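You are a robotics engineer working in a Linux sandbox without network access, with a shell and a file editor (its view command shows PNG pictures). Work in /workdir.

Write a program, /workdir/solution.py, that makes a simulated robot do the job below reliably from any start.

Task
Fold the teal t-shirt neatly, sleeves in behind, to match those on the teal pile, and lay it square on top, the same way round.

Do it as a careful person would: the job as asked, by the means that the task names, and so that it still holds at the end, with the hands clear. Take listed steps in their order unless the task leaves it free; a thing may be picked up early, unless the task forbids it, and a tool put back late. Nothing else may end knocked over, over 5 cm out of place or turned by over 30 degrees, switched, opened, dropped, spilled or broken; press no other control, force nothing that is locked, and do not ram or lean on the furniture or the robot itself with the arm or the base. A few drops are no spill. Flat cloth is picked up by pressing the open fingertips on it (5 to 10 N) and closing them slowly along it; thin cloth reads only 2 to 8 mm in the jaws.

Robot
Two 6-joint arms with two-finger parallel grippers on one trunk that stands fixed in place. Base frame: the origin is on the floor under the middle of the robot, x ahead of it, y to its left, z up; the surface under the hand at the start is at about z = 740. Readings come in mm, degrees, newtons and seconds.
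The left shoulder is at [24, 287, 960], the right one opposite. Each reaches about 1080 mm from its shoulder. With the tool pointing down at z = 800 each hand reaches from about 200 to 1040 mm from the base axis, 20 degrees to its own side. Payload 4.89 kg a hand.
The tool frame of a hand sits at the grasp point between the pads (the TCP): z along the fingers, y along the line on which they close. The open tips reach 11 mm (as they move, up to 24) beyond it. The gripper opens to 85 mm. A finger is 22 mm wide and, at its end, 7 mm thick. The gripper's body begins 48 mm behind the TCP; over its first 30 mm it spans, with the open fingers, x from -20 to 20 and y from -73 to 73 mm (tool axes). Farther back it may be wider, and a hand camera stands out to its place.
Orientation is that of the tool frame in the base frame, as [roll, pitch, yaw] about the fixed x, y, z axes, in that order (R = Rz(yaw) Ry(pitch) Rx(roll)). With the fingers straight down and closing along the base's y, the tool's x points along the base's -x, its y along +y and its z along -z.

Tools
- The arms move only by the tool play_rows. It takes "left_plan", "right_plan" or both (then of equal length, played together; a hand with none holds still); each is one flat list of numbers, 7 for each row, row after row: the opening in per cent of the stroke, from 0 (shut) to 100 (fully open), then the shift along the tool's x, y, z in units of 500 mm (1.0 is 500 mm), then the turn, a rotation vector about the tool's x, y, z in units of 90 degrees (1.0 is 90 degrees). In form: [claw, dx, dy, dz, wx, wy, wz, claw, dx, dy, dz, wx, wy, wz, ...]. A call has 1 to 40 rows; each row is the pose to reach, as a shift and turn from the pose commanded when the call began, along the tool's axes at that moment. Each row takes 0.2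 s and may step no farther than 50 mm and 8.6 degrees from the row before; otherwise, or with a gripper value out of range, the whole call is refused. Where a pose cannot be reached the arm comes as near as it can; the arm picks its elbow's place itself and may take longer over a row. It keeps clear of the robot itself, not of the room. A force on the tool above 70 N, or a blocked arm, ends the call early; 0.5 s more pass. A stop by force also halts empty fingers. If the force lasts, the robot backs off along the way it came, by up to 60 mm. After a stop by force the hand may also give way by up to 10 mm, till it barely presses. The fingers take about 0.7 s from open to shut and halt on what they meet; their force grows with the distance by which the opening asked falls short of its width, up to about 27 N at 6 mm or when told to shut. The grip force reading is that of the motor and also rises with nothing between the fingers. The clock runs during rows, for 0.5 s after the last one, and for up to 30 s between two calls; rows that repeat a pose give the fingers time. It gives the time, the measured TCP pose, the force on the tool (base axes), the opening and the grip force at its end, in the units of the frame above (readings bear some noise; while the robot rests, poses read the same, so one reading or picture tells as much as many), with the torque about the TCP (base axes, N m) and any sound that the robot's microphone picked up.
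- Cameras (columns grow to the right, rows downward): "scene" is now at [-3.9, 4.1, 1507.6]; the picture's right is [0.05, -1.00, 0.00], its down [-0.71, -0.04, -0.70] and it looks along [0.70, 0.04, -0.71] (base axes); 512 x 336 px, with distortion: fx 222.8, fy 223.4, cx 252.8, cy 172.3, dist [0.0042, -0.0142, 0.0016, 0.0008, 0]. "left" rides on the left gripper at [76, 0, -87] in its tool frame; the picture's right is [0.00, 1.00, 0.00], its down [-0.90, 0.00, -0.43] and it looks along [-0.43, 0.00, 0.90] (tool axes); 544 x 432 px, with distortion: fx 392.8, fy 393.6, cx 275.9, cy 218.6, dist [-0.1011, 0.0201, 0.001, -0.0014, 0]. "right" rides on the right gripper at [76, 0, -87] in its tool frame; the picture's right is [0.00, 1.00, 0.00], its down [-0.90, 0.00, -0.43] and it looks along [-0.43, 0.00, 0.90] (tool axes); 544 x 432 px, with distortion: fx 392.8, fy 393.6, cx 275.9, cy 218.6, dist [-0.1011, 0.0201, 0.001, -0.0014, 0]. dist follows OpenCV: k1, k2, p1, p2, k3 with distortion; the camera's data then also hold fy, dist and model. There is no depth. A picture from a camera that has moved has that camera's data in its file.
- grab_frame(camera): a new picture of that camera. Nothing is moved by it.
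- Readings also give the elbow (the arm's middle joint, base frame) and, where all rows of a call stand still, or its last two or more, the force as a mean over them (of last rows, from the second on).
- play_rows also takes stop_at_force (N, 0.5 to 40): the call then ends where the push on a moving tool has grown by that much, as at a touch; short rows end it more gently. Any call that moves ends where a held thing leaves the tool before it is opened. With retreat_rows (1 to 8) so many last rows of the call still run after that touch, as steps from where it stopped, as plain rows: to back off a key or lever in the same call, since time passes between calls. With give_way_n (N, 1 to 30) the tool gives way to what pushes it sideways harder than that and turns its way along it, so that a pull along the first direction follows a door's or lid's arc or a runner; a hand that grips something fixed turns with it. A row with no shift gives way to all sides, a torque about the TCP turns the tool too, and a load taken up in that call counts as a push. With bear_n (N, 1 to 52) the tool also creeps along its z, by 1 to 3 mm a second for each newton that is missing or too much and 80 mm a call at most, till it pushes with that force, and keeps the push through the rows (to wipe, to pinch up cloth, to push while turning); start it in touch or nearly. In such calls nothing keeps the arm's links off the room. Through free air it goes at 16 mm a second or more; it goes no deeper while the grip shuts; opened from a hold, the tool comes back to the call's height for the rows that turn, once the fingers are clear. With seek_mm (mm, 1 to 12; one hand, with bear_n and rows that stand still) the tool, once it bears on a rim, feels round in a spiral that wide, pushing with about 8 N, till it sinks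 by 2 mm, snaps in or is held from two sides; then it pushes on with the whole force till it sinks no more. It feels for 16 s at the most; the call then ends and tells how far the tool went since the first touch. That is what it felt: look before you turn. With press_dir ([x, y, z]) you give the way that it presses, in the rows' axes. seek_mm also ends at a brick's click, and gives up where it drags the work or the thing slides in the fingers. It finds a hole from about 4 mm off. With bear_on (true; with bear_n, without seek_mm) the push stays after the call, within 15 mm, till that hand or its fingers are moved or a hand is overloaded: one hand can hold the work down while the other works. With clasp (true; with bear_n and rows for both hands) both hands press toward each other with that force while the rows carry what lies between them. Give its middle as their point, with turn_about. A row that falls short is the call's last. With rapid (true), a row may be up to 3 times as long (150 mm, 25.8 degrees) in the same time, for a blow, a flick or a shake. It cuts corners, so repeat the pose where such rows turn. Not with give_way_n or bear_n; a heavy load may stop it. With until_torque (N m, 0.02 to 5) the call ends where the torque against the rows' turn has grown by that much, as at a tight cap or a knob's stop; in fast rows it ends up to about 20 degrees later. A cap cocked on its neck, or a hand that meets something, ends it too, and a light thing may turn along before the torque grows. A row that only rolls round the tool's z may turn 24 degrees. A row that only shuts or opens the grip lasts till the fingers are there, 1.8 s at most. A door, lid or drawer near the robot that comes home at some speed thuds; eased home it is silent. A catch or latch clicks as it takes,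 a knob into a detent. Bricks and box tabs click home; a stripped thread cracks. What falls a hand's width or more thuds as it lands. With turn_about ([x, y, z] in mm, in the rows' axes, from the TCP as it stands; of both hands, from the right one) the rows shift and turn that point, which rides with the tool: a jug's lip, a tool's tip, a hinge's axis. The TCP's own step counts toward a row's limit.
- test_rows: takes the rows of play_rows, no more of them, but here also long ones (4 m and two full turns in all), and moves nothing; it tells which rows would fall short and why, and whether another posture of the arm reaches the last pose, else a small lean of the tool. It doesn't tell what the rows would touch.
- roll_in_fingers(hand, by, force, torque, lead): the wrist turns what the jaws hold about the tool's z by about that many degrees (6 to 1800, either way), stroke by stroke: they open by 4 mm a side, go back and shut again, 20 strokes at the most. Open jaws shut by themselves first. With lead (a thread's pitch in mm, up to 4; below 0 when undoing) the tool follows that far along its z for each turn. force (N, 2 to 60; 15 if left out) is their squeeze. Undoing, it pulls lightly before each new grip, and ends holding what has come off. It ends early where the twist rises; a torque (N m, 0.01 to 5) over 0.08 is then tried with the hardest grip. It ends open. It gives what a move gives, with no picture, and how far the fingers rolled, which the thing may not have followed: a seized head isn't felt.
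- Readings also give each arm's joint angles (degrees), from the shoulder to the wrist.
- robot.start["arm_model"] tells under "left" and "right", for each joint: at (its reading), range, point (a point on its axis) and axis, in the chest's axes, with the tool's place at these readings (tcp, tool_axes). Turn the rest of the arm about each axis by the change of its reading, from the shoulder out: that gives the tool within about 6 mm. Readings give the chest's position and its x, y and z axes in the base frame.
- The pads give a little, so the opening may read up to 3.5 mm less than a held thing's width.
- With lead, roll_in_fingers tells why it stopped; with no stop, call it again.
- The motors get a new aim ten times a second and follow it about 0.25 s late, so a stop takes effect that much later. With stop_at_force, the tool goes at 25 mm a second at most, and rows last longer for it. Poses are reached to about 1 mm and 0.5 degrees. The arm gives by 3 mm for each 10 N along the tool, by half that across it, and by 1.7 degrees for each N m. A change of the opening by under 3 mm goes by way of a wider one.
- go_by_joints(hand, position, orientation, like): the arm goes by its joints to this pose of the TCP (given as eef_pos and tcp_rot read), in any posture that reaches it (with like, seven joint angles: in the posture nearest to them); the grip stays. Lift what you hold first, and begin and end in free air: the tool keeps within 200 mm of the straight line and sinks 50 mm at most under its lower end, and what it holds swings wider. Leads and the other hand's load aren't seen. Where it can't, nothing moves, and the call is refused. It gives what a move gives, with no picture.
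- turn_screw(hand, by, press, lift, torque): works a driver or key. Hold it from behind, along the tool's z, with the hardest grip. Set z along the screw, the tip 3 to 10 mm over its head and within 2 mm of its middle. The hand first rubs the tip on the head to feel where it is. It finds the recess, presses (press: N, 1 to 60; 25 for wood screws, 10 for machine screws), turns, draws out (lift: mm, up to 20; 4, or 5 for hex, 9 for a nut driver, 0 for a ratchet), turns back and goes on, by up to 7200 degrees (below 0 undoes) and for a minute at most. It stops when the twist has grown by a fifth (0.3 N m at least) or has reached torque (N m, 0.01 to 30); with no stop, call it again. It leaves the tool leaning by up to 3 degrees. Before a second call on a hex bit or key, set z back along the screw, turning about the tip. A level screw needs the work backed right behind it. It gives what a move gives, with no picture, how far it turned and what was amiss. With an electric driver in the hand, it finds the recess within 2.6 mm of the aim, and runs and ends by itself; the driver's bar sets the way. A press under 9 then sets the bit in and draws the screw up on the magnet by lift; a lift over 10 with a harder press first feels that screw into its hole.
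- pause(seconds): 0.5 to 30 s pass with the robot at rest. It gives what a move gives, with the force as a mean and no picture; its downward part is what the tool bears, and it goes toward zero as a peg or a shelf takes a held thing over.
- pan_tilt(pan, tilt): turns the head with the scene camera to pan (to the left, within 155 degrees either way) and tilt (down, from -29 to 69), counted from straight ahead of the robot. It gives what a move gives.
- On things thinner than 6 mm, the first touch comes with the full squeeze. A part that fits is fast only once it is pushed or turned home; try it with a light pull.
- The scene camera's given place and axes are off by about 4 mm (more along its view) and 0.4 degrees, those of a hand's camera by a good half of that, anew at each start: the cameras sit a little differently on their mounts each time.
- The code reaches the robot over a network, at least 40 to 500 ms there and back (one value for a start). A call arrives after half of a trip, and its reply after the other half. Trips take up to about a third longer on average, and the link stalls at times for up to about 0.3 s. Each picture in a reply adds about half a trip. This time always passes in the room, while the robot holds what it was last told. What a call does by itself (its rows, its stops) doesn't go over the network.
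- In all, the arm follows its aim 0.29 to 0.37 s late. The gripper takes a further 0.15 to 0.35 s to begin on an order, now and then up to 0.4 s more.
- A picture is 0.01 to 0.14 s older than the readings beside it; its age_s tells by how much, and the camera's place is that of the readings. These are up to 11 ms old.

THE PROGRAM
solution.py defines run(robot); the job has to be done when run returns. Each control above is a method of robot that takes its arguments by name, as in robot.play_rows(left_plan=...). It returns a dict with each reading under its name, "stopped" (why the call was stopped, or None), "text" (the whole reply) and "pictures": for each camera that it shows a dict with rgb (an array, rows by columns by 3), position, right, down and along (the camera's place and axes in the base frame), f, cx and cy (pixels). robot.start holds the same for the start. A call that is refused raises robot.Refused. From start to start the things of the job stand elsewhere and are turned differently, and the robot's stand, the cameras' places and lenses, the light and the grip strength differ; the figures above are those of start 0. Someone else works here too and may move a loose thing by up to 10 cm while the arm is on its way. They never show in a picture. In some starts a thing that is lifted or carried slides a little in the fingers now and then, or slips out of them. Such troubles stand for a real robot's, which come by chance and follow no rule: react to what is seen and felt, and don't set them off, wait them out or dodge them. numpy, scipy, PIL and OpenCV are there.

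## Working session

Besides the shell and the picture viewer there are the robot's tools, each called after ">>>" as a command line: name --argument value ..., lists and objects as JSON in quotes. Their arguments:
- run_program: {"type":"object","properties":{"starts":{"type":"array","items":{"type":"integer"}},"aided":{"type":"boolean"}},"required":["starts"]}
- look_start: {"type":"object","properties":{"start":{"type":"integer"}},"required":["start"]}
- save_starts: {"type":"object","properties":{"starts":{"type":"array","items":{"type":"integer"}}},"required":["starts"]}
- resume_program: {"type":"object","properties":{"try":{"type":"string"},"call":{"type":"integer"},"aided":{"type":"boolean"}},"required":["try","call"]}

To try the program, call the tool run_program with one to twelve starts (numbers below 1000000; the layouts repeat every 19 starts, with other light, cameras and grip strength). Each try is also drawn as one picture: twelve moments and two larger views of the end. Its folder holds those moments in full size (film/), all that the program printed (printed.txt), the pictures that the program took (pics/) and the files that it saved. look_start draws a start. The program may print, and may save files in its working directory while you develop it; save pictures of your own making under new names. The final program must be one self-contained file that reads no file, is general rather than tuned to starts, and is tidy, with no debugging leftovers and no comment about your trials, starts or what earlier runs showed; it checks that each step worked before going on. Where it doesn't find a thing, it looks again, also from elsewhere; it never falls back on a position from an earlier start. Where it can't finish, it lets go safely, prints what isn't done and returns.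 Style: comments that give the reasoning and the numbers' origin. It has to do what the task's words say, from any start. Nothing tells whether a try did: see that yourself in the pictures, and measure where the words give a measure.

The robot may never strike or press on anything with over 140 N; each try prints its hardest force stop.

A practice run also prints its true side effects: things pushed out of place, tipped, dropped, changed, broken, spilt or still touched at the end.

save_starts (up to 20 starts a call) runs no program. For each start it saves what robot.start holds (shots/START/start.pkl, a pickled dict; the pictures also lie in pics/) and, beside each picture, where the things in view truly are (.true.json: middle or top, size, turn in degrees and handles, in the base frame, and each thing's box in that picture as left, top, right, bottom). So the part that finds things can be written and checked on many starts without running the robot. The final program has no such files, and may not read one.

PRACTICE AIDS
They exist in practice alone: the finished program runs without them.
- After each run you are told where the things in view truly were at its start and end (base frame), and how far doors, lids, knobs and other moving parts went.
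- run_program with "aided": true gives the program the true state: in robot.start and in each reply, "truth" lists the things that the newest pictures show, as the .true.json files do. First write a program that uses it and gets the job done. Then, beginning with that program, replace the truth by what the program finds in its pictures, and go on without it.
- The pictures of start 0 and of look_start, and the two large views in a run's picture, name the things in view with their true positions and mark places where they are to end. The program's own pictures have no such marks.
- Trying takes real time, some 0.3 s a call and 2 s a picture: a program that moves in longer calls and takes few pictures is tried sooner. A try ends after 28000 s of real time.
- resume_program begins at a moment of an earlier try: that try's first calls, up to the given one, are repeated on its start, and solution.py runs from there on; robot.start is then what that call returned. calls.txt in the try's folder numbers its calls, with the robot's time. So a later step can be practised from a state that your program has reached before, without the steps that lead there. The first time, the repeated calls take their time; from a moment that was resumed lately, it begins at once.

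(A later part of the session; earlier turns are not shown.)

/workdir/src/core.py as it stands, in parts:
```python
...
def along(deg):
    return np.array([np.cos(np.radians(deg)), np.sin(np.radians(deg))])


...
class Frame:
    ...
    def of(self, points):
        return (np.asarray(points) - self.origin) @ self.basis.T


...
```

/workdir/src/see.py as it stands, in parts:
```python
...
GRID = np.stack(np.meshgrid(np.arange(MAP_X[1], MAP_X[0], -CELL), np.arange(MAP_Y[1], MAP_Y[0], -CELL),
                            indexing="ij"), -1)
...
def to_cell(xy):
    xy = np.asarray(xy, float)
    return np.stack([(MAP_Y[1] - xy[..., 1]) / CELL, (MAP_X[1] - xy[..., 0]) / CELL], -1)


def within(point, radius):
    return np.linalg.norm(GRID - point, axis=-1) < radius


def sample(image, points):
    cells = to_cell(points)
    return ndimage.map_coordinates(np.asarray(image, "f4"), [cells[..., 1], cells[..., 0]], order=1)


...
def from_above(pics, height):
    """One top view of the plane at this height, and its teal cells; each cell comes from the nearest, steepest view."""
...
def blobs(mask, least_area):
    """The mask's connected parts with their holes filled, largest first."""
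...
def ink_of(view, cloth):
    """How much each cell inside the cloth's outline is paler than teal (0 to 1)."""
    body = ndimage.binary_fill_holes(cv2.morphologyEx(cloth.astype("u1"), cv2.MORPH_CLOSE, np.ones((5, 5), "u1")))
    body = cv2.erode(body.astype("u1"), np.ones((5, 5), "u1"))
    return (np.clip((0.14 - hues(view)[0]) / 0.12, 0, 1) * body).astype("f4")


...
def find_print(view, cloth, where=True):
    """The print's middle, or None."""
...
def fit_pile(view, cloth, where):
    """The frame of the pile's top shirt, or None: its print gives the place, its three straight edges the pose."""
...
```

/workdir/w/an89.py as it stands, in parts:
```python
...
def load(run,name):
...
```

View /workdir/w/a.png

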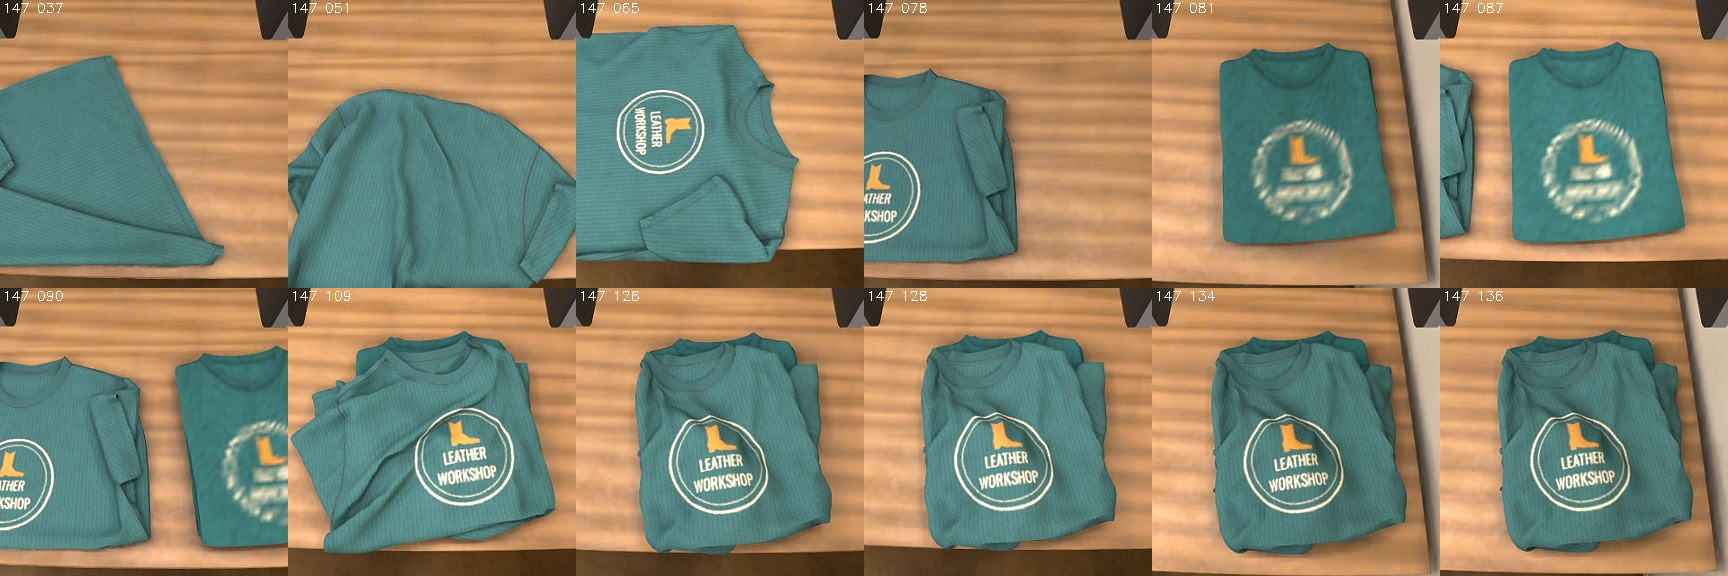

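```bash
cd /workdir; cat src/see.py | sed -n 1,310p; cat w/an89.py; grep -h -i allow runs/*/replies.txt | head -2; python3 -c "
import pickle;d=pickle.load(open('shots/0/start.pkl','rb'));print(d['text'][:200]); print([l for l in d['text'].split('\n') if 'allow' in l])"
```

```text
# ---------------------------------------------------------------- top views
# Pictures are projected onto a level plane and read as a map of the table, 2.5 mm to the cell.
CELL = 2.5
MAP_X, MAP_Y = (450.0, 1350.0), (-850.0, 1000.0)
GRID = np.stack(np.meshgrid(np.arange(MAP_X[1], MAP_X[0], -CELL), np.arange(MAP_Y[1], MAP_Y[0], -CELL),
                            indexing="ij"), -1)


def to_xy(col_row):
    col_row = np.asarray(col_row, float)
    return np.stack([MAP_X[1] - CELL * col_row[..., 1], MAP_Y[1] - CELL * col_row[..., 0]], -1)


def to_cell(xy):
    xy = np.asarray(xy, float)
    return np.stack([(MAP_Y[1] - xy[..., 1]) / CELL, (MAP_X[1] - xy[..., 0]) / CELL], -1)


def within(point, radius):
    return np.linalg.norm(GRID - point, axis=-1) < radius


def sample(image, points):
    cells = to_cell(points)
    return ndimage.map_coordinates(np.asarray(image, "f4"), [cells[..., 1], cells[..., 0]], order=1)


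def project(pic, points):
    """Columns and rows of points in a picture; -999 for those far out of view."""
    rel = np.asarray(points, float) - pic["position"]
    depth = rel @ np.asarray(pic["along"])
    safe = np.maximum(depth, 1.0)
    x, y = rel @ np.asarray(pic["right"]) / safe, rel @ np.asarray(pic["down"]) / safe
    k1, k2, p1, p2, k3 = pic.get("dist", np.zeros(5))
    r2 = x * x + y * y
    gain = 1 + r2 * (k1 + r2 * (k2 + r2 * k3))
    u = pic["cx"] + pic["f"] * (x * gain + 2 * p1 * x * y + p2 * (r2 + 2 * x * x))
    v = pic["cy"] + pic.get("fy", pic["f"]) * (y * gain + p1 * (r2 + 2 * y * y) + 2 * p2 * x * y)
    behind = (depth <= 1) | (r2 > 2.5)
    return np.where(behind, -999, u).astype("f4"), np.where(behind, -999, v).astype("f4")


def hues(rgb):
    """Green against red and blue against green, each free of brightness."""
    rgb = cv2.GaussianBlur(np.asarray(rgb, "f4"), (0, 0), 0.7)
    r, g, b = rgb[..., 0], rgb[..., 1], rgb[..., 2]
    return (g - r) / (g + r + 12), (b - g) / (b + g + 12)


def unhidden(camera, pic, poses, opening):
    """The part of a picture that shows neither an arm nor the camera's own fingers."""
    free = np.zeros(pic["rgb"].shape[:2], "u1")
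    free[2:-2, 2:-2] = 1
    for hand in HANDS:
        if hand == camera:
            shift = (85 - opening) * 1.7  # pixels that each finger comes in as the jaws close
            finger = np.array([(0, 355), (85 + shift, 262), (148 + shift, 255), (152 + shift, 325),
                               (112 + shift, 432), (0, 432)])
            cv2.fillPoly(free, [finger.astype("i4"), (finger * [-1, 1] + [550, 0]).astype("i4")], 0)
            continue
        for ball in Arm(hand, poses[hand]).balls():
            ray = ball[:3] - pic["position"]
            if ray @ pic["along"] < 0.3 * np.linalg.norm(ray):
                continue
            across = unit(cross(ray, pic["right"]))
            rim = along(np.arange(0, 360, 30.0)).T @ np.array([across, unit(cross(ray, across))])
            u, v = project(pic, ball[:3] + rim * (ball[3] * 1.15 + 8))
            if (u > -999).sum() > 2:
                cv2.fillConvexPoly(free, cv2.convexHull(np.c_[u, v][u > -999].astype("i4")), 0)
    return free


def from_above(pics, height):
    """One top view of the plane at this height, and its teal cells; each cell comes from the nearest, steepest view."""
    points = np.dstack([GRID, np.full(GRID.shape[:2], height)]).astype("f4")
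    view, best = np.zeros((*GRID.shape[:2], 3), "u1"), np.zeros(GRID.shape[:2])
    cloth = np.zeros(GRID.shape[:2], bool)
    for pic in pics:
        u, v = project(pic, points)
        rel = pic["position"] - points
        worth = pic["f"] * rel[..., 2] / np.sum(rel ** 2, -1) * cv2.remap(pic["free"], u, v, cv2.INTER_NEAREST)
        better = worth > best
        view[better] = cv2.remap(pic["rgb"], u, v, cv2.INTER_LINEAR)[better]
        cloth[better] = cv2.remap(pic["teal"] * np.uint8(255), u, v, cv2.INTER_LINEAR)[better] > 127
        best[better] = worth[better]
    return view, cloth


def blobs(mask, least_area):
    """The mask's connected parts with their holes filled, largest first."""
    mask = cv2.morphologyEx(mask.astype("u1"), cv2.MORPH_OPEN, np.ones((3, 3), "u1"))
    mask = ndimage.binary_fill_holes(cv2.morphologyEx(mask, cv2.MORPH_CLOSE, np.ones((3, 3), "u1")))
    labels, count = ndimage.label(mask)
    found = [labels == k for k in range(1, count + 1) if (labels == k).sum() * CELL ** 2 > least_area]
    return sorted(found, key=lambda m: -m.sum())


def outline(mask):
    """The points of the mask's rim, in order, with the cloth on their left."""
    contours = cv2.findContours(mask.astype("u1"), cv2.RETR_EXTERNAL, cv2.CHAIN_APPROX_NONE)[0]
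    return to_xy(max(contours, key=cv2.contourArea)[:, 0])


def polygon(rim):
    """The rim with wiggles under 13 mm left out."""
    return cv2.approxPolyDP(rim.astype("f4")[:, None], 13.0, True)[:, 0].astype(float)


def edge_from(mask, start, direction):
    """How far the cloth goes on from `start` in a direction."""
    steps = np.arange(0.0, 700.0)
    return float(steps[np.argmax(sample(mask, start + steps[:, None] * direction) < 0.5)])


def fit_line(u, v):
    """v as a straight function of u, unswayed by a few stray points; and the typical miss."""
    keep = np.ones(len(u), bool)
    for _ in range(4):
        line = np.polyfit(u[keep], v[keep], 1)
        miss = np.abs(np.polyval(line, u) - v)
        keep = miss <= max(3.0, np.percentile(miss, 70))
    return line, float(np.percentile(miss, 85))


# ---------------------------------------------------------------- the print and the pile
# The chest print is a pale double ring, 68 to 84 mm in radius. It tells front from back and marks the chest's middle.
PRINT_SEEN = 0.15  # a whole ring scores 0.3 or more, plain cloth about 0


def ink_of(view, cloth):
    """How much each cell inside the cloth's outline is paler than teal (0 to 1)."""
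    body = ndimage.binary_fill_holes(cv2.morphologyEx(cloth.astype("u1"), cv2.MORPH_CLOSE, np.ones((5, 5), "u1")))
    body = cv2.erode(body.astype("u1"), np.ones((5, 5), "u1"))
    return (np.clip((0.14 - hues(view)[0]) / 0.12, 0, 1) * body).astype("f4")


def print_scores(view, cloth, cell=CELL):
    """For each cell, the ink on a ring round it less the ink just outside that ring."""
    radius = cell * np.hypot(*np.mgrid[-45:46, -45:46])
    ring, beyond = (radius >= 68) & (radius <= 84), (radius >= 92) & (radius <= 106)
    kernel = (ring / ring.sum() - beyond / beyond.sum()).astype("f4")
    return cv2.filter2D(ink_of(view, cloth), -1, kernel, borderType=cv2.BORDER_CONSTANT)


def find_print(view, cloth, where=True):
    """The print's middle, or None."""
    scores = print_scores(view, cloth) * where
    row, col = np.unravel_index(np.argmax(scores), scores.shape)
    if scores[row, col] < PRINT_SEEN:
        return None
    weight = np.maximum(scores - 0.75 * scores[row, col], 0) * within(GRID[row, col], 20)
    return (GRID * weight[..., None]).sum((0, 1)) / weight.sum()


def whole_print(view, cloth, where=True):
    """The print's middle if nearly all its ring is in place, else None: a sleeve on it or a pleat breaks the ring."""
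    middle = find_print(view, cloth, where)
    if middle is None:
        return None
    spokes = middle + along(np.arange(0, 360, 5.0)).T[:, None] * np.arange(62, 92, 1.5)[:, None]
    LOG.say("  ring", round((sample(ink_of(view, cloth), spokes).max(1) > 0.3).mean(), 2))
    return middle if (sample(ink_of(view, cloth), spokes).max(1) > 0.3).mean() > 0.88 else None


def fit_pile(view, cloth, where):
    """The frame of the pile's top shirt, or None: its print gives the place, its three straight edges the pose."""
    solid = cv2.GaussianBlur(ndimage.binary_fill_holes(cloth).astype("f4"), (0, 0), 1.5)
    down, over = np.linspace(-160, 90, 14), np.linspace(-110, 110, 10)

    def misfit(guess, middle):
        """About -0.8 with teal just inside the edges and none just outside; their rounding hides the last few mm."""
        frame, total = Frame(guess[:2], guess[2]), 0.0
        for gap in (-5, 5):
            side, end = PILE_SIDE - 7 + gap, PILE_END - 4 + gap
            rim = np.vstack([frame.at(down, side), frame.at(down, -side), frame.at(-end, over)])
            total += np.sign(gap) * sample(solid, rim).mean()
        return total + 2e-4 * np.sum((frame.at(-PRINT_BACK, 0) - middle) ** 2)

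    for _ in range(2):  # the loose shirt may show its print too
        middle = find_print(view, cloth, where)
        if middle is None:
            break
        first = min((np.r_[middle + PRINT_BACK * along(yaw), yaw] for yaw in range(-44, 45, 2)),
                    key=lambda guess: misfit(guess, middle))
        simplex = first + np.vstack([np.zeros(3), np.diag([4, 4, 1.5])])
        best = optimize.minimize(misfit, first, args=(middle,), method="Nelder-Mead",
                                 options={"initial_simplex": simplex, "xatol": 0.2})
        if best.fun < -0.25:
            return Frame(best.x[:2], best.x[2])
        where = where & ~within(middle, 150)
    return None


# ---------------------------------------------------------------- the loose shirt's shape
def near_any(point, others, radius=100):
    return any(np.linalg.norm(point - other) < radius for other in others)


def straight_edge(way, sense):
    """The straight edge with which a stretch of outline begins, and the turn at its end (positive: a corner)."""
    far, last = np.linalg.norm(way - way[0], axis=1), 1
    for end in range(20, len(way) // 2, 3):
        chord = unit(way[end] - way[0])
        if np.abs((way[:end] - way[0]) @ [-chord[1], chord[0]]).max() > 14 + 0.03 * far[end]:
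            break
        last = end if far[end] > far[last] else last
    beyond = way[(last + 40) % len(way)] - way[last]
    return {"length": far[last], "end": way[last], "bend": sense * wrap(heading(beyond) - heading(way[last] - way[0]))}


def corners(mask):
    """The outline's sharp outward corners. Those between the longest straight edges, the hem's, come first."""
    rim, found = outline(mask), []
    for point in polygon(rim):
        ring = np.roll(rim, -np.argmin(np.linalg.norm(rim - point, axis=1)), axis=0)
        ways = {-1: np.roll(ring[::-1], 1, axis=0), 1: ring}
        legs = [heading(way[np.argmax(np.linalg.norm(way - point, axis=1) > 80)] - point) for way in ways.values()]
        angle = (legs[0] - legs[1]) % 360
        if 28 < angle < 118:
            edges = [straight_edge(way, sense) for sense, way in ways.items()]
            found.append({"at": point, "angle": angle, "edges": edges, "run": min(e["length"] for e in edges)})
    return sorted(found, key=lambda c: -c["run"])


def hem_pair(mask, held):
    """Both hem corners, or None: a straight edge about as long as the hem (465), between two outward turns.

    A corner that was just held lies drawn out to a point, and the hem beside it may be gathered.
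    """
    for corner in corners(mask):
        for edge in corner["edges"]:
            square = corner["angle"] > 70 and edge["bend"] > 55
            if near_any(corner["at"], held):
                fits = corner["angle"] < 70 and edge["bend"] > 30 and edge["length"] > 400
            elif near_any(edge["end"], held):
                fits = square and edge["length"] > 365
            else:
                fits = square and edge["length"] > 400 and corner["run"] > 200
            if fits and edge["length"] < 500:
                return corner["at"], edge["end"]
    return None


def seams(mask, held):
    """The two ends of each long straight edge, longest first: hung from its hem or a side seam, the shirt falls flat.

    Each edge is followed on through the cloth, since a side seam's line crosses the sleeve to end at the shoulder,
    about 580 from the hem. The fold between the last grips and the table's edge are no seams.
    """
    poly = polygon(outline(mask))
    for a, b in sorted(zip(poly, np.roll(poly, -1, axis=0)), key=lambda e: -np.linalg.norm(e[1] - e[0])):
        x, way = np.array([a[0], b[0]]), unit(b - a)
        if x.max() < EDGE + 10 or len(held) == 2 and np.abs(x - held[0][0]).max() < 70:
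            continue
        inside = (a + b) / 2 + 24 * np.array([-way[1], way[0]])
        ends = [inside + s * way * edge_from(mask, inside, s * way) for s in (-1, 1)]
        if np.linalg.norm(b - a) > 250 and 370 < np.linalg.norm(ends[1] - ends[0]) < 680:
            yield ends


def tip_near(mask, point):
    """A place inside the cloth's tip next to this point, deep enough for both fingers; and the way that it points."""
    cells = GRID[mask]
    near = cells[np.linalg.norm(cells - point, axis=1) < 90]
    out = unit(point - near.mean(0))
    reach = near @ out
    return near[reach > reach.max() - 8].mean(0) - 17 * out, out


def flat_shape(view, mask):
    """If the shirt lies open, print up and collar to the right: a frame at the print along its sides. Else None."""
    middle, cells = whole_print(view, mask), GRID[mask]
    if middle is None:
        return None
    # Most of the cloth lies on the hem's side of the print.
    frame = Frame(middle, max(np.arange(0, 360, 3), key=lambda a: ((middle - cells[::7]) @ along(a)).clip(100).mean()))
    for _ in range(3):
        hem = np.median([edge_from(mask, frame.at(0, v), -frame.basis[0]) for v in (-90, 0, 90)])
        if hem < HEM_DROP - 85:
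            return None
        u = np.linspace(45 - hem, -110, 16)
        sides = [fit_line(u, np.array([s * edge_from(mask, frame.at(q, 0), s * frame.basis[1]) for q in u]))[0]
                 for s in (1, -1)]
        frame = Frame(middle, frame.yaw + np.degrees(np.arctan((sides[0][0] + sides[1][0]) / 2)))
    length = hem + np.percentile(frame.of(cells)[:, 0], 99.8)
    left, right = (np.polyval(side, -250) for side in sides)
    LOG.say("shape", frame.origin, *np.round([frame.yaw, length, hem, left, right]))
    # The outer parts may be turned under or hang over the table's edge: they end up behind anyway.
    whole = 570 < length < 730 and 330 < left - right < 500 and min(left, -right) > 110
    return frame if whole and abs(wrap(frame.yaw + 90)) < 25 else None


def halved_shape(view, mask):
    """If the shirt lies neatly halved, collar away: a frame at the print, and the distances to fold and collar."""
    middle = whole_print(view, mask)
    if middle is None:
        return None
    frame, v = Frame(middle, 0), np.linspace(-160, 160, 17)
    for _ in range(2):
        (slope, fold), rough = fit_line(v, np.array([edge_from(mask, frame.at(0, q), -frame.basis[0]) for q in v]))
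        frame = Frame(middle, frame.yaw + np.degrees(np.arctan(slope)))
    top = np.median([edge_from(mask, frame.at(0, q), frame.basis[0]) for q in np.linspace(-75, 75, 7)])
    width = sum(edge_from(mask, frame.at(-70, 0), s * frame.basis[1]) for s in (1, -1))
    LOG.say("half", frame.origin, *np.round([frame.yaw, fold, top, rough, width]))
    neat = abs(frame.yaw) < 15 and abs(fold - HEM_FOLD) < 24 and 205 < top < 275 and rough < 15 and width > 340
    return (frame, fold, top) if neat else None
import sys,json,glob,cv2,numpy as np
sys.path.insert(0,'/workdir/w')
import importlib.util
spec=importlib.util.spec_from_file_location('S','/workdir/w/sol_017.py'); S=importlib.util.module_from_spec(spec); spec.loader.exec_module(S)
def load(run,name):
    d=json.load(open(f'/workdir/runs/{run}/pics/{name}.json'))
    pic={k:(np.array(v) if isinstance(v,list) else v) for k,v in d.items()}
    pic['rgb']=np.ascontiguousarray(cv2.imread(f'/workdir/runs/{run}/pics/{name}.png')[:,:,::-1])
    free=np.zeros(pic['rgb'].shape[:2],'u1'); free[2:-2,2:-2]=1
    finger=np.array([(0,355),(85,262),(148,255),(152,325),(112,432),(0,432)])
    cv2.fillPoly(free,[finger.astype('i4'),(finger*[-1,1]+[550,0]).astype('i4')],0)
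    pic['free']=free
    g,b=S.hues(pic['rgb']); sure=(g>0.13)&(free>0)
    pic['teal']=(g>0.05)&(b<np.median(b[sure])+0.045)
    return pic
if __name__=='__main__':
    print(open('/workdir/runs/017_start89/pics/087_right.json').read()[:600])
    for k in range(84,96):
        run=f'017_start{k}'
        fs=[f.split('/')[-1][:-4] for f in sorted(glob.glob(f'/workdir/runs/{run}/pics/*_right.png'))]
        pile=None; out=[]
        for n in fs[1:]:
            pic=load(run,n)
            p=np.array(pic['position'])
            if p[1]>-120: continue
            v,c=S.from_above([pic],S.PILE_TOP)
            f=S.fit_pile(v,c,S.within(p[:2]+[60,-20],300))
            if f is not None and pile is None and np.linalg.norm(f.origin-S.STATION)<25:
                pile=f; out.append(f'{n} pile {f.origin.round()} {f.yaw:.1f}'); continue
            if pile is not None:
                v,c=S.from_above([pic],S.PILE_TOP+14)
                m=S.find_print(v,c,S.within(p[:2]+[60,-20],250))
                if m is not None: out.append(f'{n[:3]} {pile.of(m).round()}')
        print(k,out)
time: 0.0
left_eef_pos: [539.7, 152.5, 1089.3]
left_tcp_rot: [180.0, 0.0, 180.0]
left_contact_force: [-0.3, -0.1, -0.4]
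left_wrist_torque: [0.01, 0.01, 0.01]
left_gripper_width: 85.0
left_grasp_force:
[]
```

```bash
cd /workdir; cat > w/tops.py <<'E'
import sys; sys.path.insert(0,'/workdir/w')
from an89 import *
import os
R=sys.argv[1]; per=int(sys.argv[2]); ims=[]
fs=sorted(glob.glob(f'/workdir/runs/{R}/pics/*.png')); names=[f.split('/')[-1][:-4] for f in fs]
for i,n in enumerate(names):
    if i>2 and n.endswith('left') and i+2<len(names):
        pics=[load(R,m) for m in names[i:i+2]]
        v,c=S.from_above(pics,748); v=np.ascontiguousarray(v[:,:,::-1])
        a=S.to_cell([1150,750]).astype(int); b=S.to_cell([520,-400]).astype(int)
        v=v[max(a[1],0):b[1],max(a[0],0):b[0]].copy(); v=cv2.resize(cv2.convertScaleAbs(v,alpha=1.3),(345,189))
    elif i>2 and n.endswith('scene') and not names[i-1].endswith('right') or i>2 and n.endswith('scene') and int(n[:3])-int(names[i-1][:3])>2:
        v=cv2.resize(cv2.convertScaleAbs(cv2.imread(fs[i])[40:300,20:495],alpha=1.2),(345,189))
    elif i>2 and n.endswith('right') and not names[i-1].endswith('left'):
        v=cv2.resize(cv2.imread(fs[i])[::-1,::-1][130:],(345,189))
    else: continue
    v=np.ascontiguousarray(v); cv2.putText(v,n,(2,12),0,.45,(255,255,255),1); ims.append(v)
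while len(ims)%per: ims.append(ims[0]*0)
cv2.imwrite('/workdir/w/a.png',np.vstack([np.hstack(ims[i:i+per]) for i in range(0,len(ims),per)]))
E
python3 w/tops.py 021_start139 6
```

```text
(no output)
```

View /workdir/w/a.png

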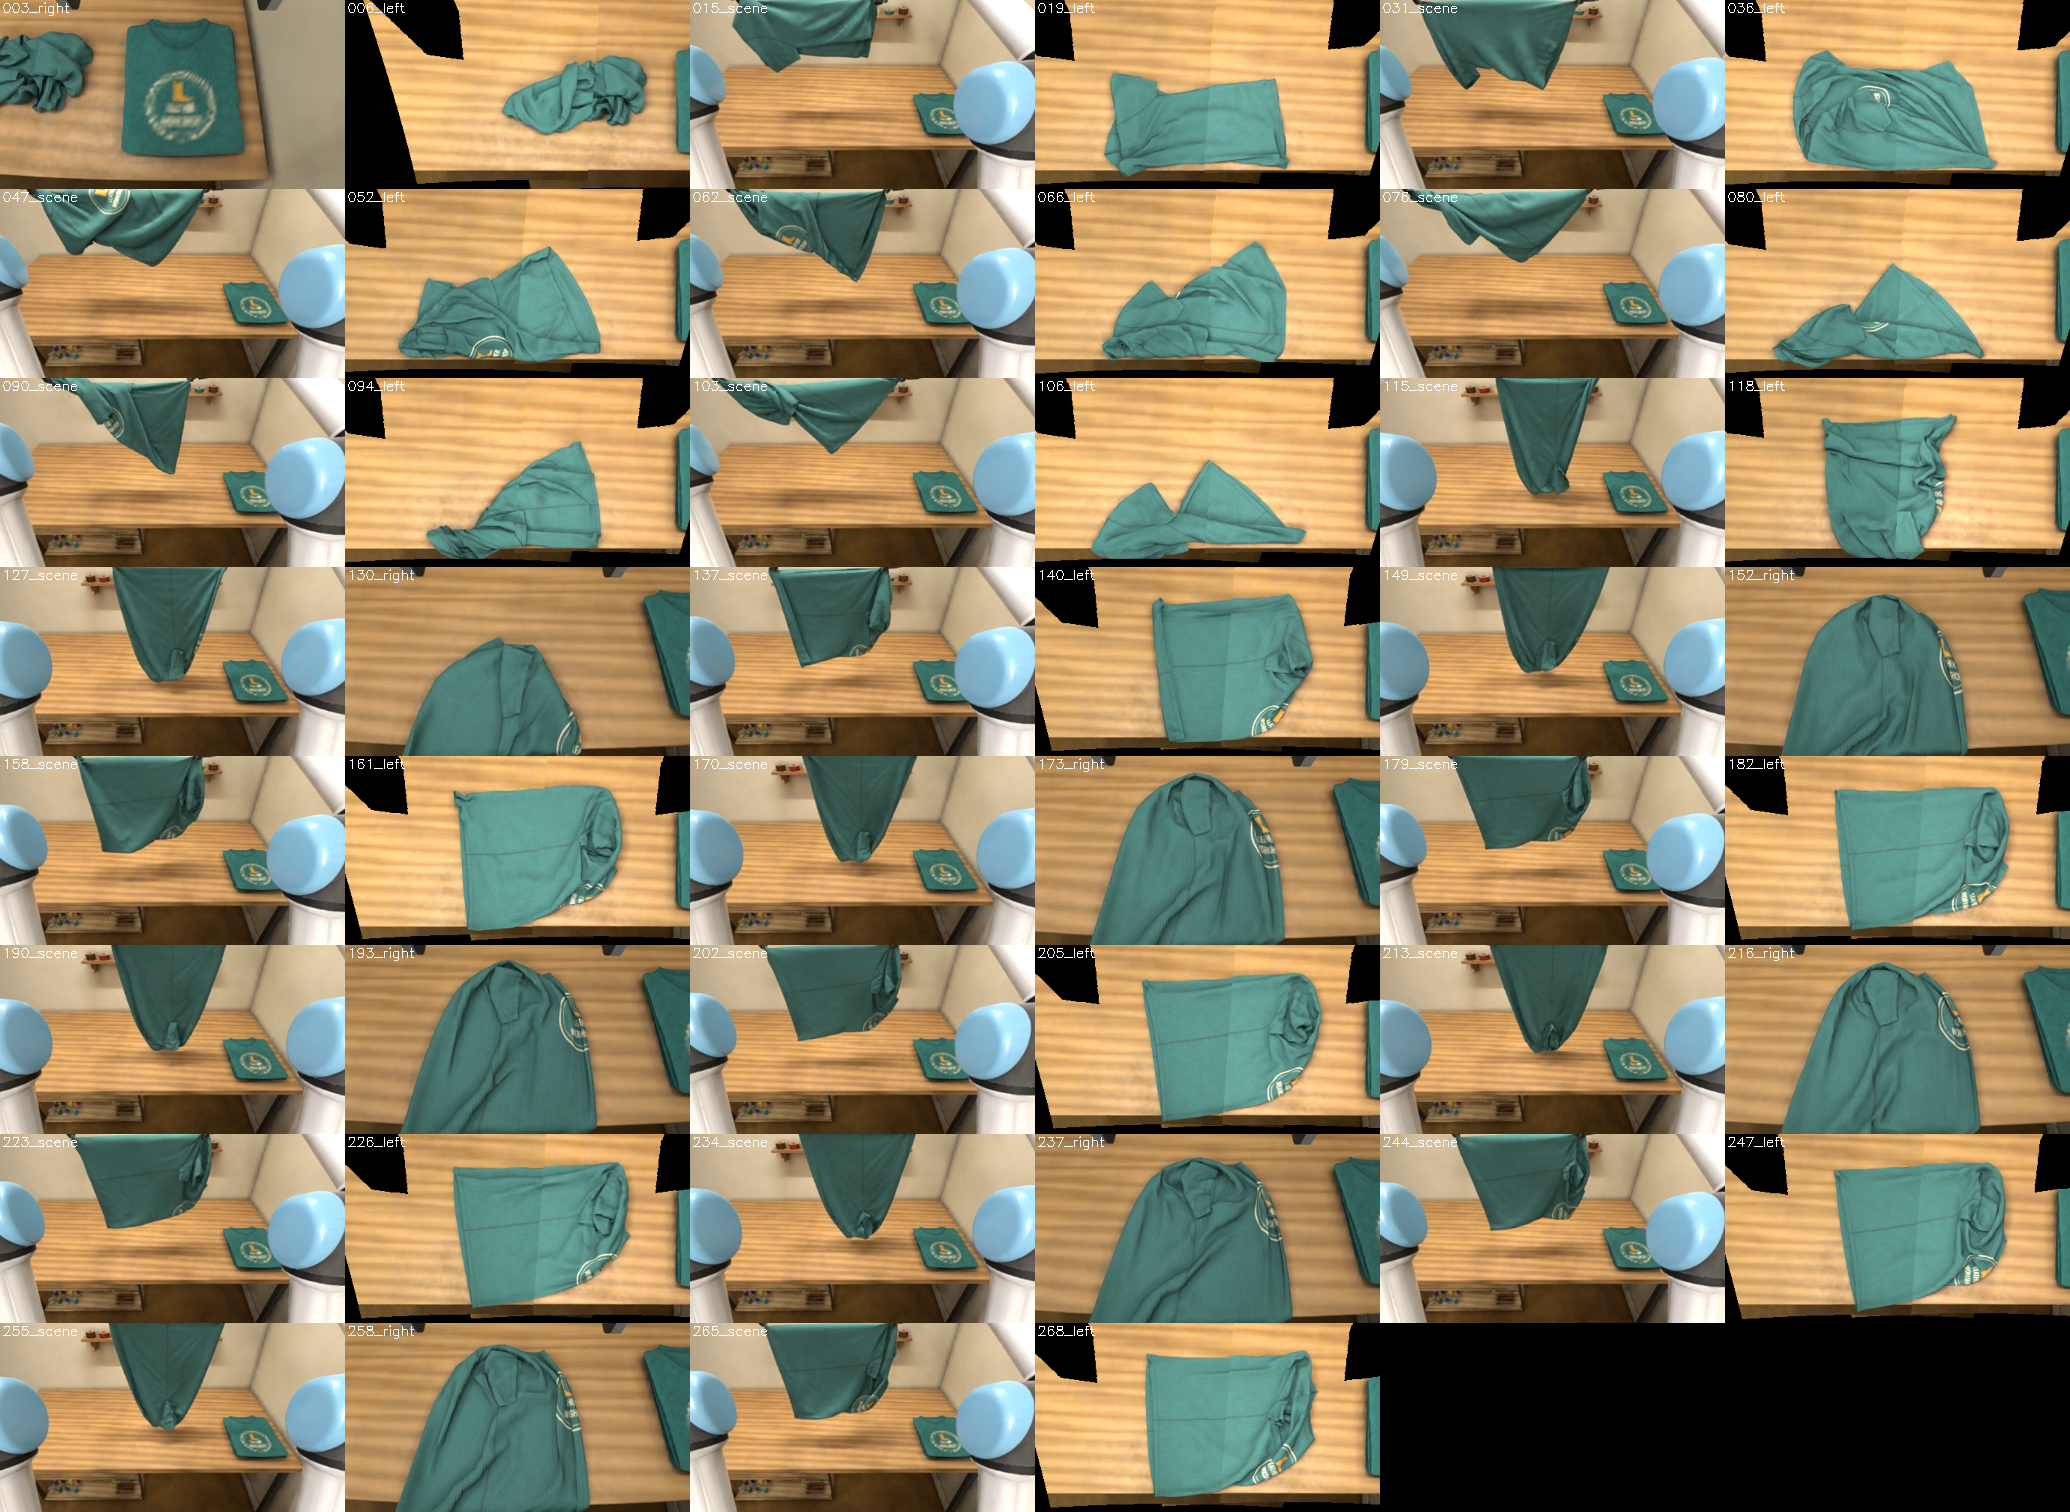

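```bash
cd /workdir; cat > w/endm.py <<'E'
import sys; sys.path.insert(0,'/workdir/w')
from an89 import *
from multiprocessing import Pool
def one(R):
    fs=[f.split('/')[-1][:-4] for f in sorted(glob.glob(f'/workdir/runs/{R}/pics/*_right.png'))]
    alln=set(f.split('/')[-1][:-4] for f in glob.glob(f'/workdir/runs/{R}/pics/*.png'))
    pile=None; res=[]; prev=None
    for n in fs[1:]:
        k=int(n[:3])
        if f'{k-1:03d}_left' in alln or f'{k+1:03d}_scene' in alln or f'{k-2:03d}_left' in alln: continue
        pic=load(R,n); p=np.array(pic['position'])
        if p[1]<-300 or p[1]>-120: prev=None; continue
        if prev is None:
            v,c=S.from_above([pic],S.PILE_TOP); pile=S.fit_pile(v,c,S.within(S.STATION,100)); prev=k; res=[]; continue
        if pile is None: continue
        if k-prev<4: continue
        prev=k
        v,c=S.from_above([pic],S.PILE_TOP+14); m=S.find_print(v,c,S.within(pile.origin,260))
        if m is None: res.append((n,None,None)); continue
        u,w=pile.of(S.GRID[S.blobs(c&S.within(pile.origin,450),0)[0]]).T
        ar=lambda x:int(x.sum()*6.25)
        spokes=m+S.along(np.arange(0,360,5.0)).T[:,None]*np.arange(62,92,1.5)[:,None]
        ink=S.sample(S.ink_of(v,c),spokes); ring=(ink.max(1)>0.3).mean()
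        r=np.arange(62,92,1.5); rr=(ink**2*r).sum(1)/np.maximum((ink**2).sum(1),1e-6)
        g=cv2.GaussianBlur(v[:,:,1].astype('f4'),(0,0),.8); dark=(cv2.medianBlur(v[:,:,1],11).astype('f4')-g)/(cv2.medianBlur(v[:,:,1],11)+5.)
        U,W=np.moveaxis(pile.of(S.GRID),-1,0)
        body=cv2.erode(S.blobs(c&S.within(pile.origin,450),0)[0].astype('u1'),np.ones((7,7),'u1'))>0
        inner=body&(np.abs(W)<135)&(U>-150)&(U<95)&~S.within(m,98)
        off=pile.of(m)+[S.PRINT_BACK,0]
        res.append((n,f'off {off.round()} {np.linalg.norm(off):.0f} ring {ring:.2f} rstd {rr[ink.max(1)>0.3].std():.1f} L {ar(w>173)} R {ar(w<-173)} R40 {ar(w<-183)} E {ar((np.abs(u)>218)&(np.abs(w)<173))} E25 {ar((np.abs(u)>211)&(np.abs(w)<173))} dark {ar(inner&(dark>0.12))}',v))
    return R,res
if __name__=='__main__':
    Rs=[d.split('/')[-1] for r in sys.argv[1].split(',') for d in sorted(glob.glob(f'/workdir/runs/{r}_start*'))]
    with Pool(8) as P:
        for R,res in P.imap(one,Rs):
            if res: print(R,len(res),res[-1][0],res[-1][1], '| first', (res[0][1] or '')[:38])
E
nproc; time python3 w/endm.py 021,017,016,018 2>&1 | tail -60
```

```text
2
021_start136 2 118_right off [22.  5.] 22 ring 1.00 rstd 1.2 L 0 R 0 R40 0 E 0 E25 0 dark 525 | first off [ 17. -31.] 35 ring 1.00 rstd 1.4 
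021_start137 2 114_right off [-3. 11.] 12 ring 1.00 rstd 1.3 L 0 R 0 R40 0 E 0 E25 0 dark 0 | first off [ -5. -31.] 32 ring 1.00 rstd 1.1 
021_start138 2 110_right off [11. 12.] 16 ring 1.00 rstd 1.6 L 0 R 0 R40 0 E 0 E25 0 dark 0 | first off [  8. -32.] 34 ring 1.00 rstd 1.8 
021_start140 2 212_right off [13.  8.] 15 ring 1.00 rstd 2.2 L 0 R 0 R40 0 E 0 E25 0 dark 81 | first off [ 11. -32.] 34 ring 1.00 rstd 3.4 
021_start141 2 120_right off [14.  7.] 16 ring 1.00 rstd 2.7 L 0 R 0 R40 0 E 0 E25 0 dark 112 | first off [ 10. -41.] 42 ring 1.00 rstd 1.8 
021_start142 2 121_right off [6. 2.] 7 ring 1.00 rstd 2.1 L 0 R 0 R40 0 E 0 E25 0 dark 225 | first off [  4. -32.] 32 ring 1.00 rstd 1.6 
021_start143 2 104_right off [ 3. 12.] 12 ring 1.00 rstd 3.1 L 0 R 0 R40 0 E 0 E25 0 dark 143 | first off [ -1. -30.] 30 ring 1.00 rstd 0.9 
021_start144 2 182_right off [19. 19.] 27 ring 1.00 rstd 2.5 L 0 R 0 R40 0 E 0 E25 0 dark 0 | first off [ 11. -33.] 35 ring 1.00 rstd 1.1 
021_start145 2 111_right off [ 4. 10.] 11 ring 1.00 rstd 2.6 L 0 R 0 R40 0 E 0 E25 0 dark 25 | first off [  0. -35.] 35 ring 1.00 rstd 1.0 
021_start146 2 109_right off [13. 10.] 16 ring 1.00 rstd 2.3 L 0 R 0 R40 0 E 0 E25 0 dark 87 | first off [ 10. -31.] 32 ring 1.00 rstd 2.6 
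021_start147 2 126_right off [-12.  21.] 24 ring 1.00 rstd 3.5 L 0 R 0 R40 0 E 0 E25 37 dark 1106 | first off [ -6. -38.] 38 ring 1.00 rstd 2.4 
017_start84 2 114_right off [10. 13.] 16 ring 1.00 rstd 3.5 L 0 R 0 R40 0 E 0 E25 0 dark 168 | first off [  6. -33.] 33 ring 1.00 rstd 2.7 
017_start85 2 112_right off [-0. 12.] 12 ring 1.00 rstd 2.9 L 0 R 0 R40 0 E 0 E25 0 dark 56 | first off [ -2. -28.] 28 ring 1.00 rstd 1.4 
017_start86 2 108_right off [19.  5.] 20 ring 1.00 rstd 1.4 L 0 R 0 R40 0 E 0 E25 0 dark 468 | first off [ 17. -31.] 35 ring 1.00 rstd 2.1 
017_start87 2 110_right off [18.  8.] 19 ring 1.00 rstd 1.9 L 0 R 87 R40 0 E 0 E25 0 dark 518 | first off [  8. -35.] 36 ring 1.00 rstd 1.4 
017_start88 2 106_right off [-8. 15.] 17 ring 1.00 rstd 2.2 L 0 R 0 R40 0 E 0 E25 0 dark 0 | first off [-10. -33.] 35 ring 1.00 rstd 1.4 
017_start89 2 109_right off [15. 16.] 22 ring 1.00 rstd 1.5 L 0 R 200 R40 0 E 0 E25 0 dark 62 | first off [ 13. -21.] 25 ring 1.00 rstd 0.7 
017_start91 2 108_right off [14. 14.] 20 ring 1.00 rstd 2.0 L 0 R 0 R40 0 E 0 E25 0 dark 0 | first off [ 15. -29.] 33 ring 1.00 rstd 1.5 
017_start92 2 115_right off [35. 12.] 37 ring 1.00 rstd 2.0 L 0 R 0 R40 0 E 0 E25 0 dark 437 | first off [ 28. -34.] 44 ring 1.00 rstd 2.9 
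017_start93 2 107_right off [12. 13.] 18 ring 1.00 rstd 2.0 L 0 R 0 R40 0 E 0 E25 0 dark 0 | first off [ 10. -28.] 30 ring 1.00 rstd 1.5 
017_start94 2 114_right off [15.  8.] 17 ring 1.00 rstd 1.2 L 0 R 0 R40 0 E 0 E25 0 dark 0 | first off [ 14. -31.] 34 ring 1.00 rstd 1.9 
017_start95 2 110_right off [ 8. 10.] 13 ring 1.00 rstd 1.7 L 0 R 0 R40 0 E 0 E25 0 dark 100 | first off [  4. -31.] 31 ring 1.00 rstd 1.3 
016_start72 2 109_right off [-0. 15.] 15 ring 1.00 rstd 2.6 L 0 R 0 R40 0 E 0 E25 0 dark 0 | first off [ -4. -31.] 31 ring 1.00 rstd 1.0 
016_start73 2 112_right off [20.  7.] 21 ring 1.00 rstd 4.0 L 0 R 0 R40 0 E 0 E25 0 dark 0 | first off [ 13. -24.] 28 ring 1.00 rstd 2.6 
016_start74 2 175_right off [10. 10.] 14 ring 1.00 rstd 1.7 L 0 R 0 R40 0 E 0 E25 0 dark 256 | first off [  9. -37.] 38 ring 1.00 rstd 1.6 
016_start75 2 116_right off [-2. -2.] 3 ring 1.00 rstd 2.3 L 0 R 0 R40 0 E 0 E25 0 dark 1143 | first off [ -3. -31.] 31 ring 1.00 rstd 0.6 
016_start76 2 107_right off [-1.  4.] 5 ring 1.00 rstd 1.8 L 0 R 0 R40 0 E 0 E25 0 dark 12 | first off [ -1. -37.] 37 ring 1.00 rstd 2.1 
016_start77 2 115_right off [-3. 16.] 16 ring 1.00 rstd 2.2 L 0 R 0 R40 0 E 0 E25 0 dark 306 | first off [-10. -37.] 38 ring 1.00 rstd 1.0 
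016_start78 2 111_right off [10. 14.] 17 ring 1.00 rstd 2.1 L 0 R 0 R40 0 E 0 E25 0 dark 0 | first off [  7. -33.] 34 ring 1.00 rstd 1.9 
016_start79 2 113_right off [1. 7.] 7 ring 1.00 rstd 1.4 L 0 R 0 R40 0 E 0 E25 0 dark 587 | first off [ -3. -36.] 36 ring 1.00 rstd 1.4 
016_start80 2 109_right off [8. 2.] 9 ring 1.00 rstd 0.9 L 0 R 0 R40 0 E 0 E25 0 dark 537 | first off [  4. -27.] 27 ring 1.00 rstd 0.8 
016_start81 2 110_right off [16. 10.] 19 ring 1.00 rstd 1.1 L 0 R 0 R40 0 E 0 E25 0 dark 0 | first off [  9. -18.] 20 ring 1.00 rstd 1.1 
016_start82 2 118_right off [ 2. 11.] 11 ring 1.00 rstd 0.9 L 0 R 0 R40 0 E 0 E25 0 dark 0 | first off [  0. -34.] 34 ring 1.00 rstd 1.2 
016_start83 2 110_right off [-3.  9.] 10 ring 1.00 rstd 3.7 L 0 R 0 R40 0 E 0 E25 0 dark 281 | first off [ -9. -41.] 42 ring 1.00 rstd 1.3 
018_start103 2 115_right off [17.  7.] 19 ring 1.00 rstd 1.5 L 0 R 0 R40 0 E 0 E25 0 dark 37 | first off [ 16. -27.] 31 ring 1.00 rstd 3.0 
018_start104 2 118_right off [12. 21.] 24 ring 1.00 rstd 2.6 L 0 R 0 R40 0 E 0 E25 0 dark 468 | first off [ 11. -33.] 35 ring 1.00 rstd 1.3 
018_start105 2 211_right off [10. 11.] 14 ring 1.00 rstd 2.2 L 0 R 0 R40 0 E 0 E25 0 dark 543 | first off [  6. -27.] 28 ring 1.00 rstd 1.6 
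018_start106 2 108_right off [13.  3.] 13 ring 1.00 rstd 1.3 L 0 R 0 R40 0 E 0 E25 0 dark 0 | first off [  8. -34.] 35 ring 1.00 rstd 1.5 
018_start107 2 193_right off [19. 11.] 22 ring 1.00 rstd 1.5 L 0 R 0 R40 0 E 0 E25 0 dark 0 | first off [ 17. -31.] 35 ring 1.00 rstd 1.4 
018_start108 2 107_right off [13. 17.] 21 ring 1.00 rstd 1.1 L 0 R 0 R40 0 E 0 E25 0 dark 6 | first off [  9. -19.] 20 ring 1.00 rstd 2.6 
018_start109 2 110_right off [14. 15.] 21 ring 1.00 rstd 3.6 L 0 R 0 R40 0 E 0 E25 0 dark 262 | first off [  9. -29.] 30 ring 1.00 rstd 0.8 
018_start110 2 145_right off [17.  7.] 18 ring 1.00 rstd 1.3 L 0 R 0 R40 0 E 0 E25 0 dark 0 | first off [ 14. -34.] 37 ring 1.00 rstd 2.2 
018_start111 2 108_right off [25.  8.] 26 ring 1.00 rstd 2.8 L 0 R 0 R40 0 E 0 E25 0 dark 150 | first off [ 19. -32.] 38 ring 1.00 rstd 2.6 
018_start112 2 113_right off [ 5. 12.] 13 ring 1.00 rstd 1.4 L 0 R 0 R40 0 E 0 E25 0 dark 343 | first off [  3. -28.] 28 ring 1.00 rstd 1.1 
018_start113 2 266_right off [24. 13.] 27 ring 1.00 rstd 4.5 L 0 R 0 R40 0 E 0 E25 0 dark 531 | first off [ 17. -43.] 47 ring 1.00 rstd 3.3 
real	0m11.061s
user	0m18.979s
sys	0m2.477s
```

```bash
cd /workdir; python3 w/tops.py 018_start114 7
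```

```text
(no output)
```

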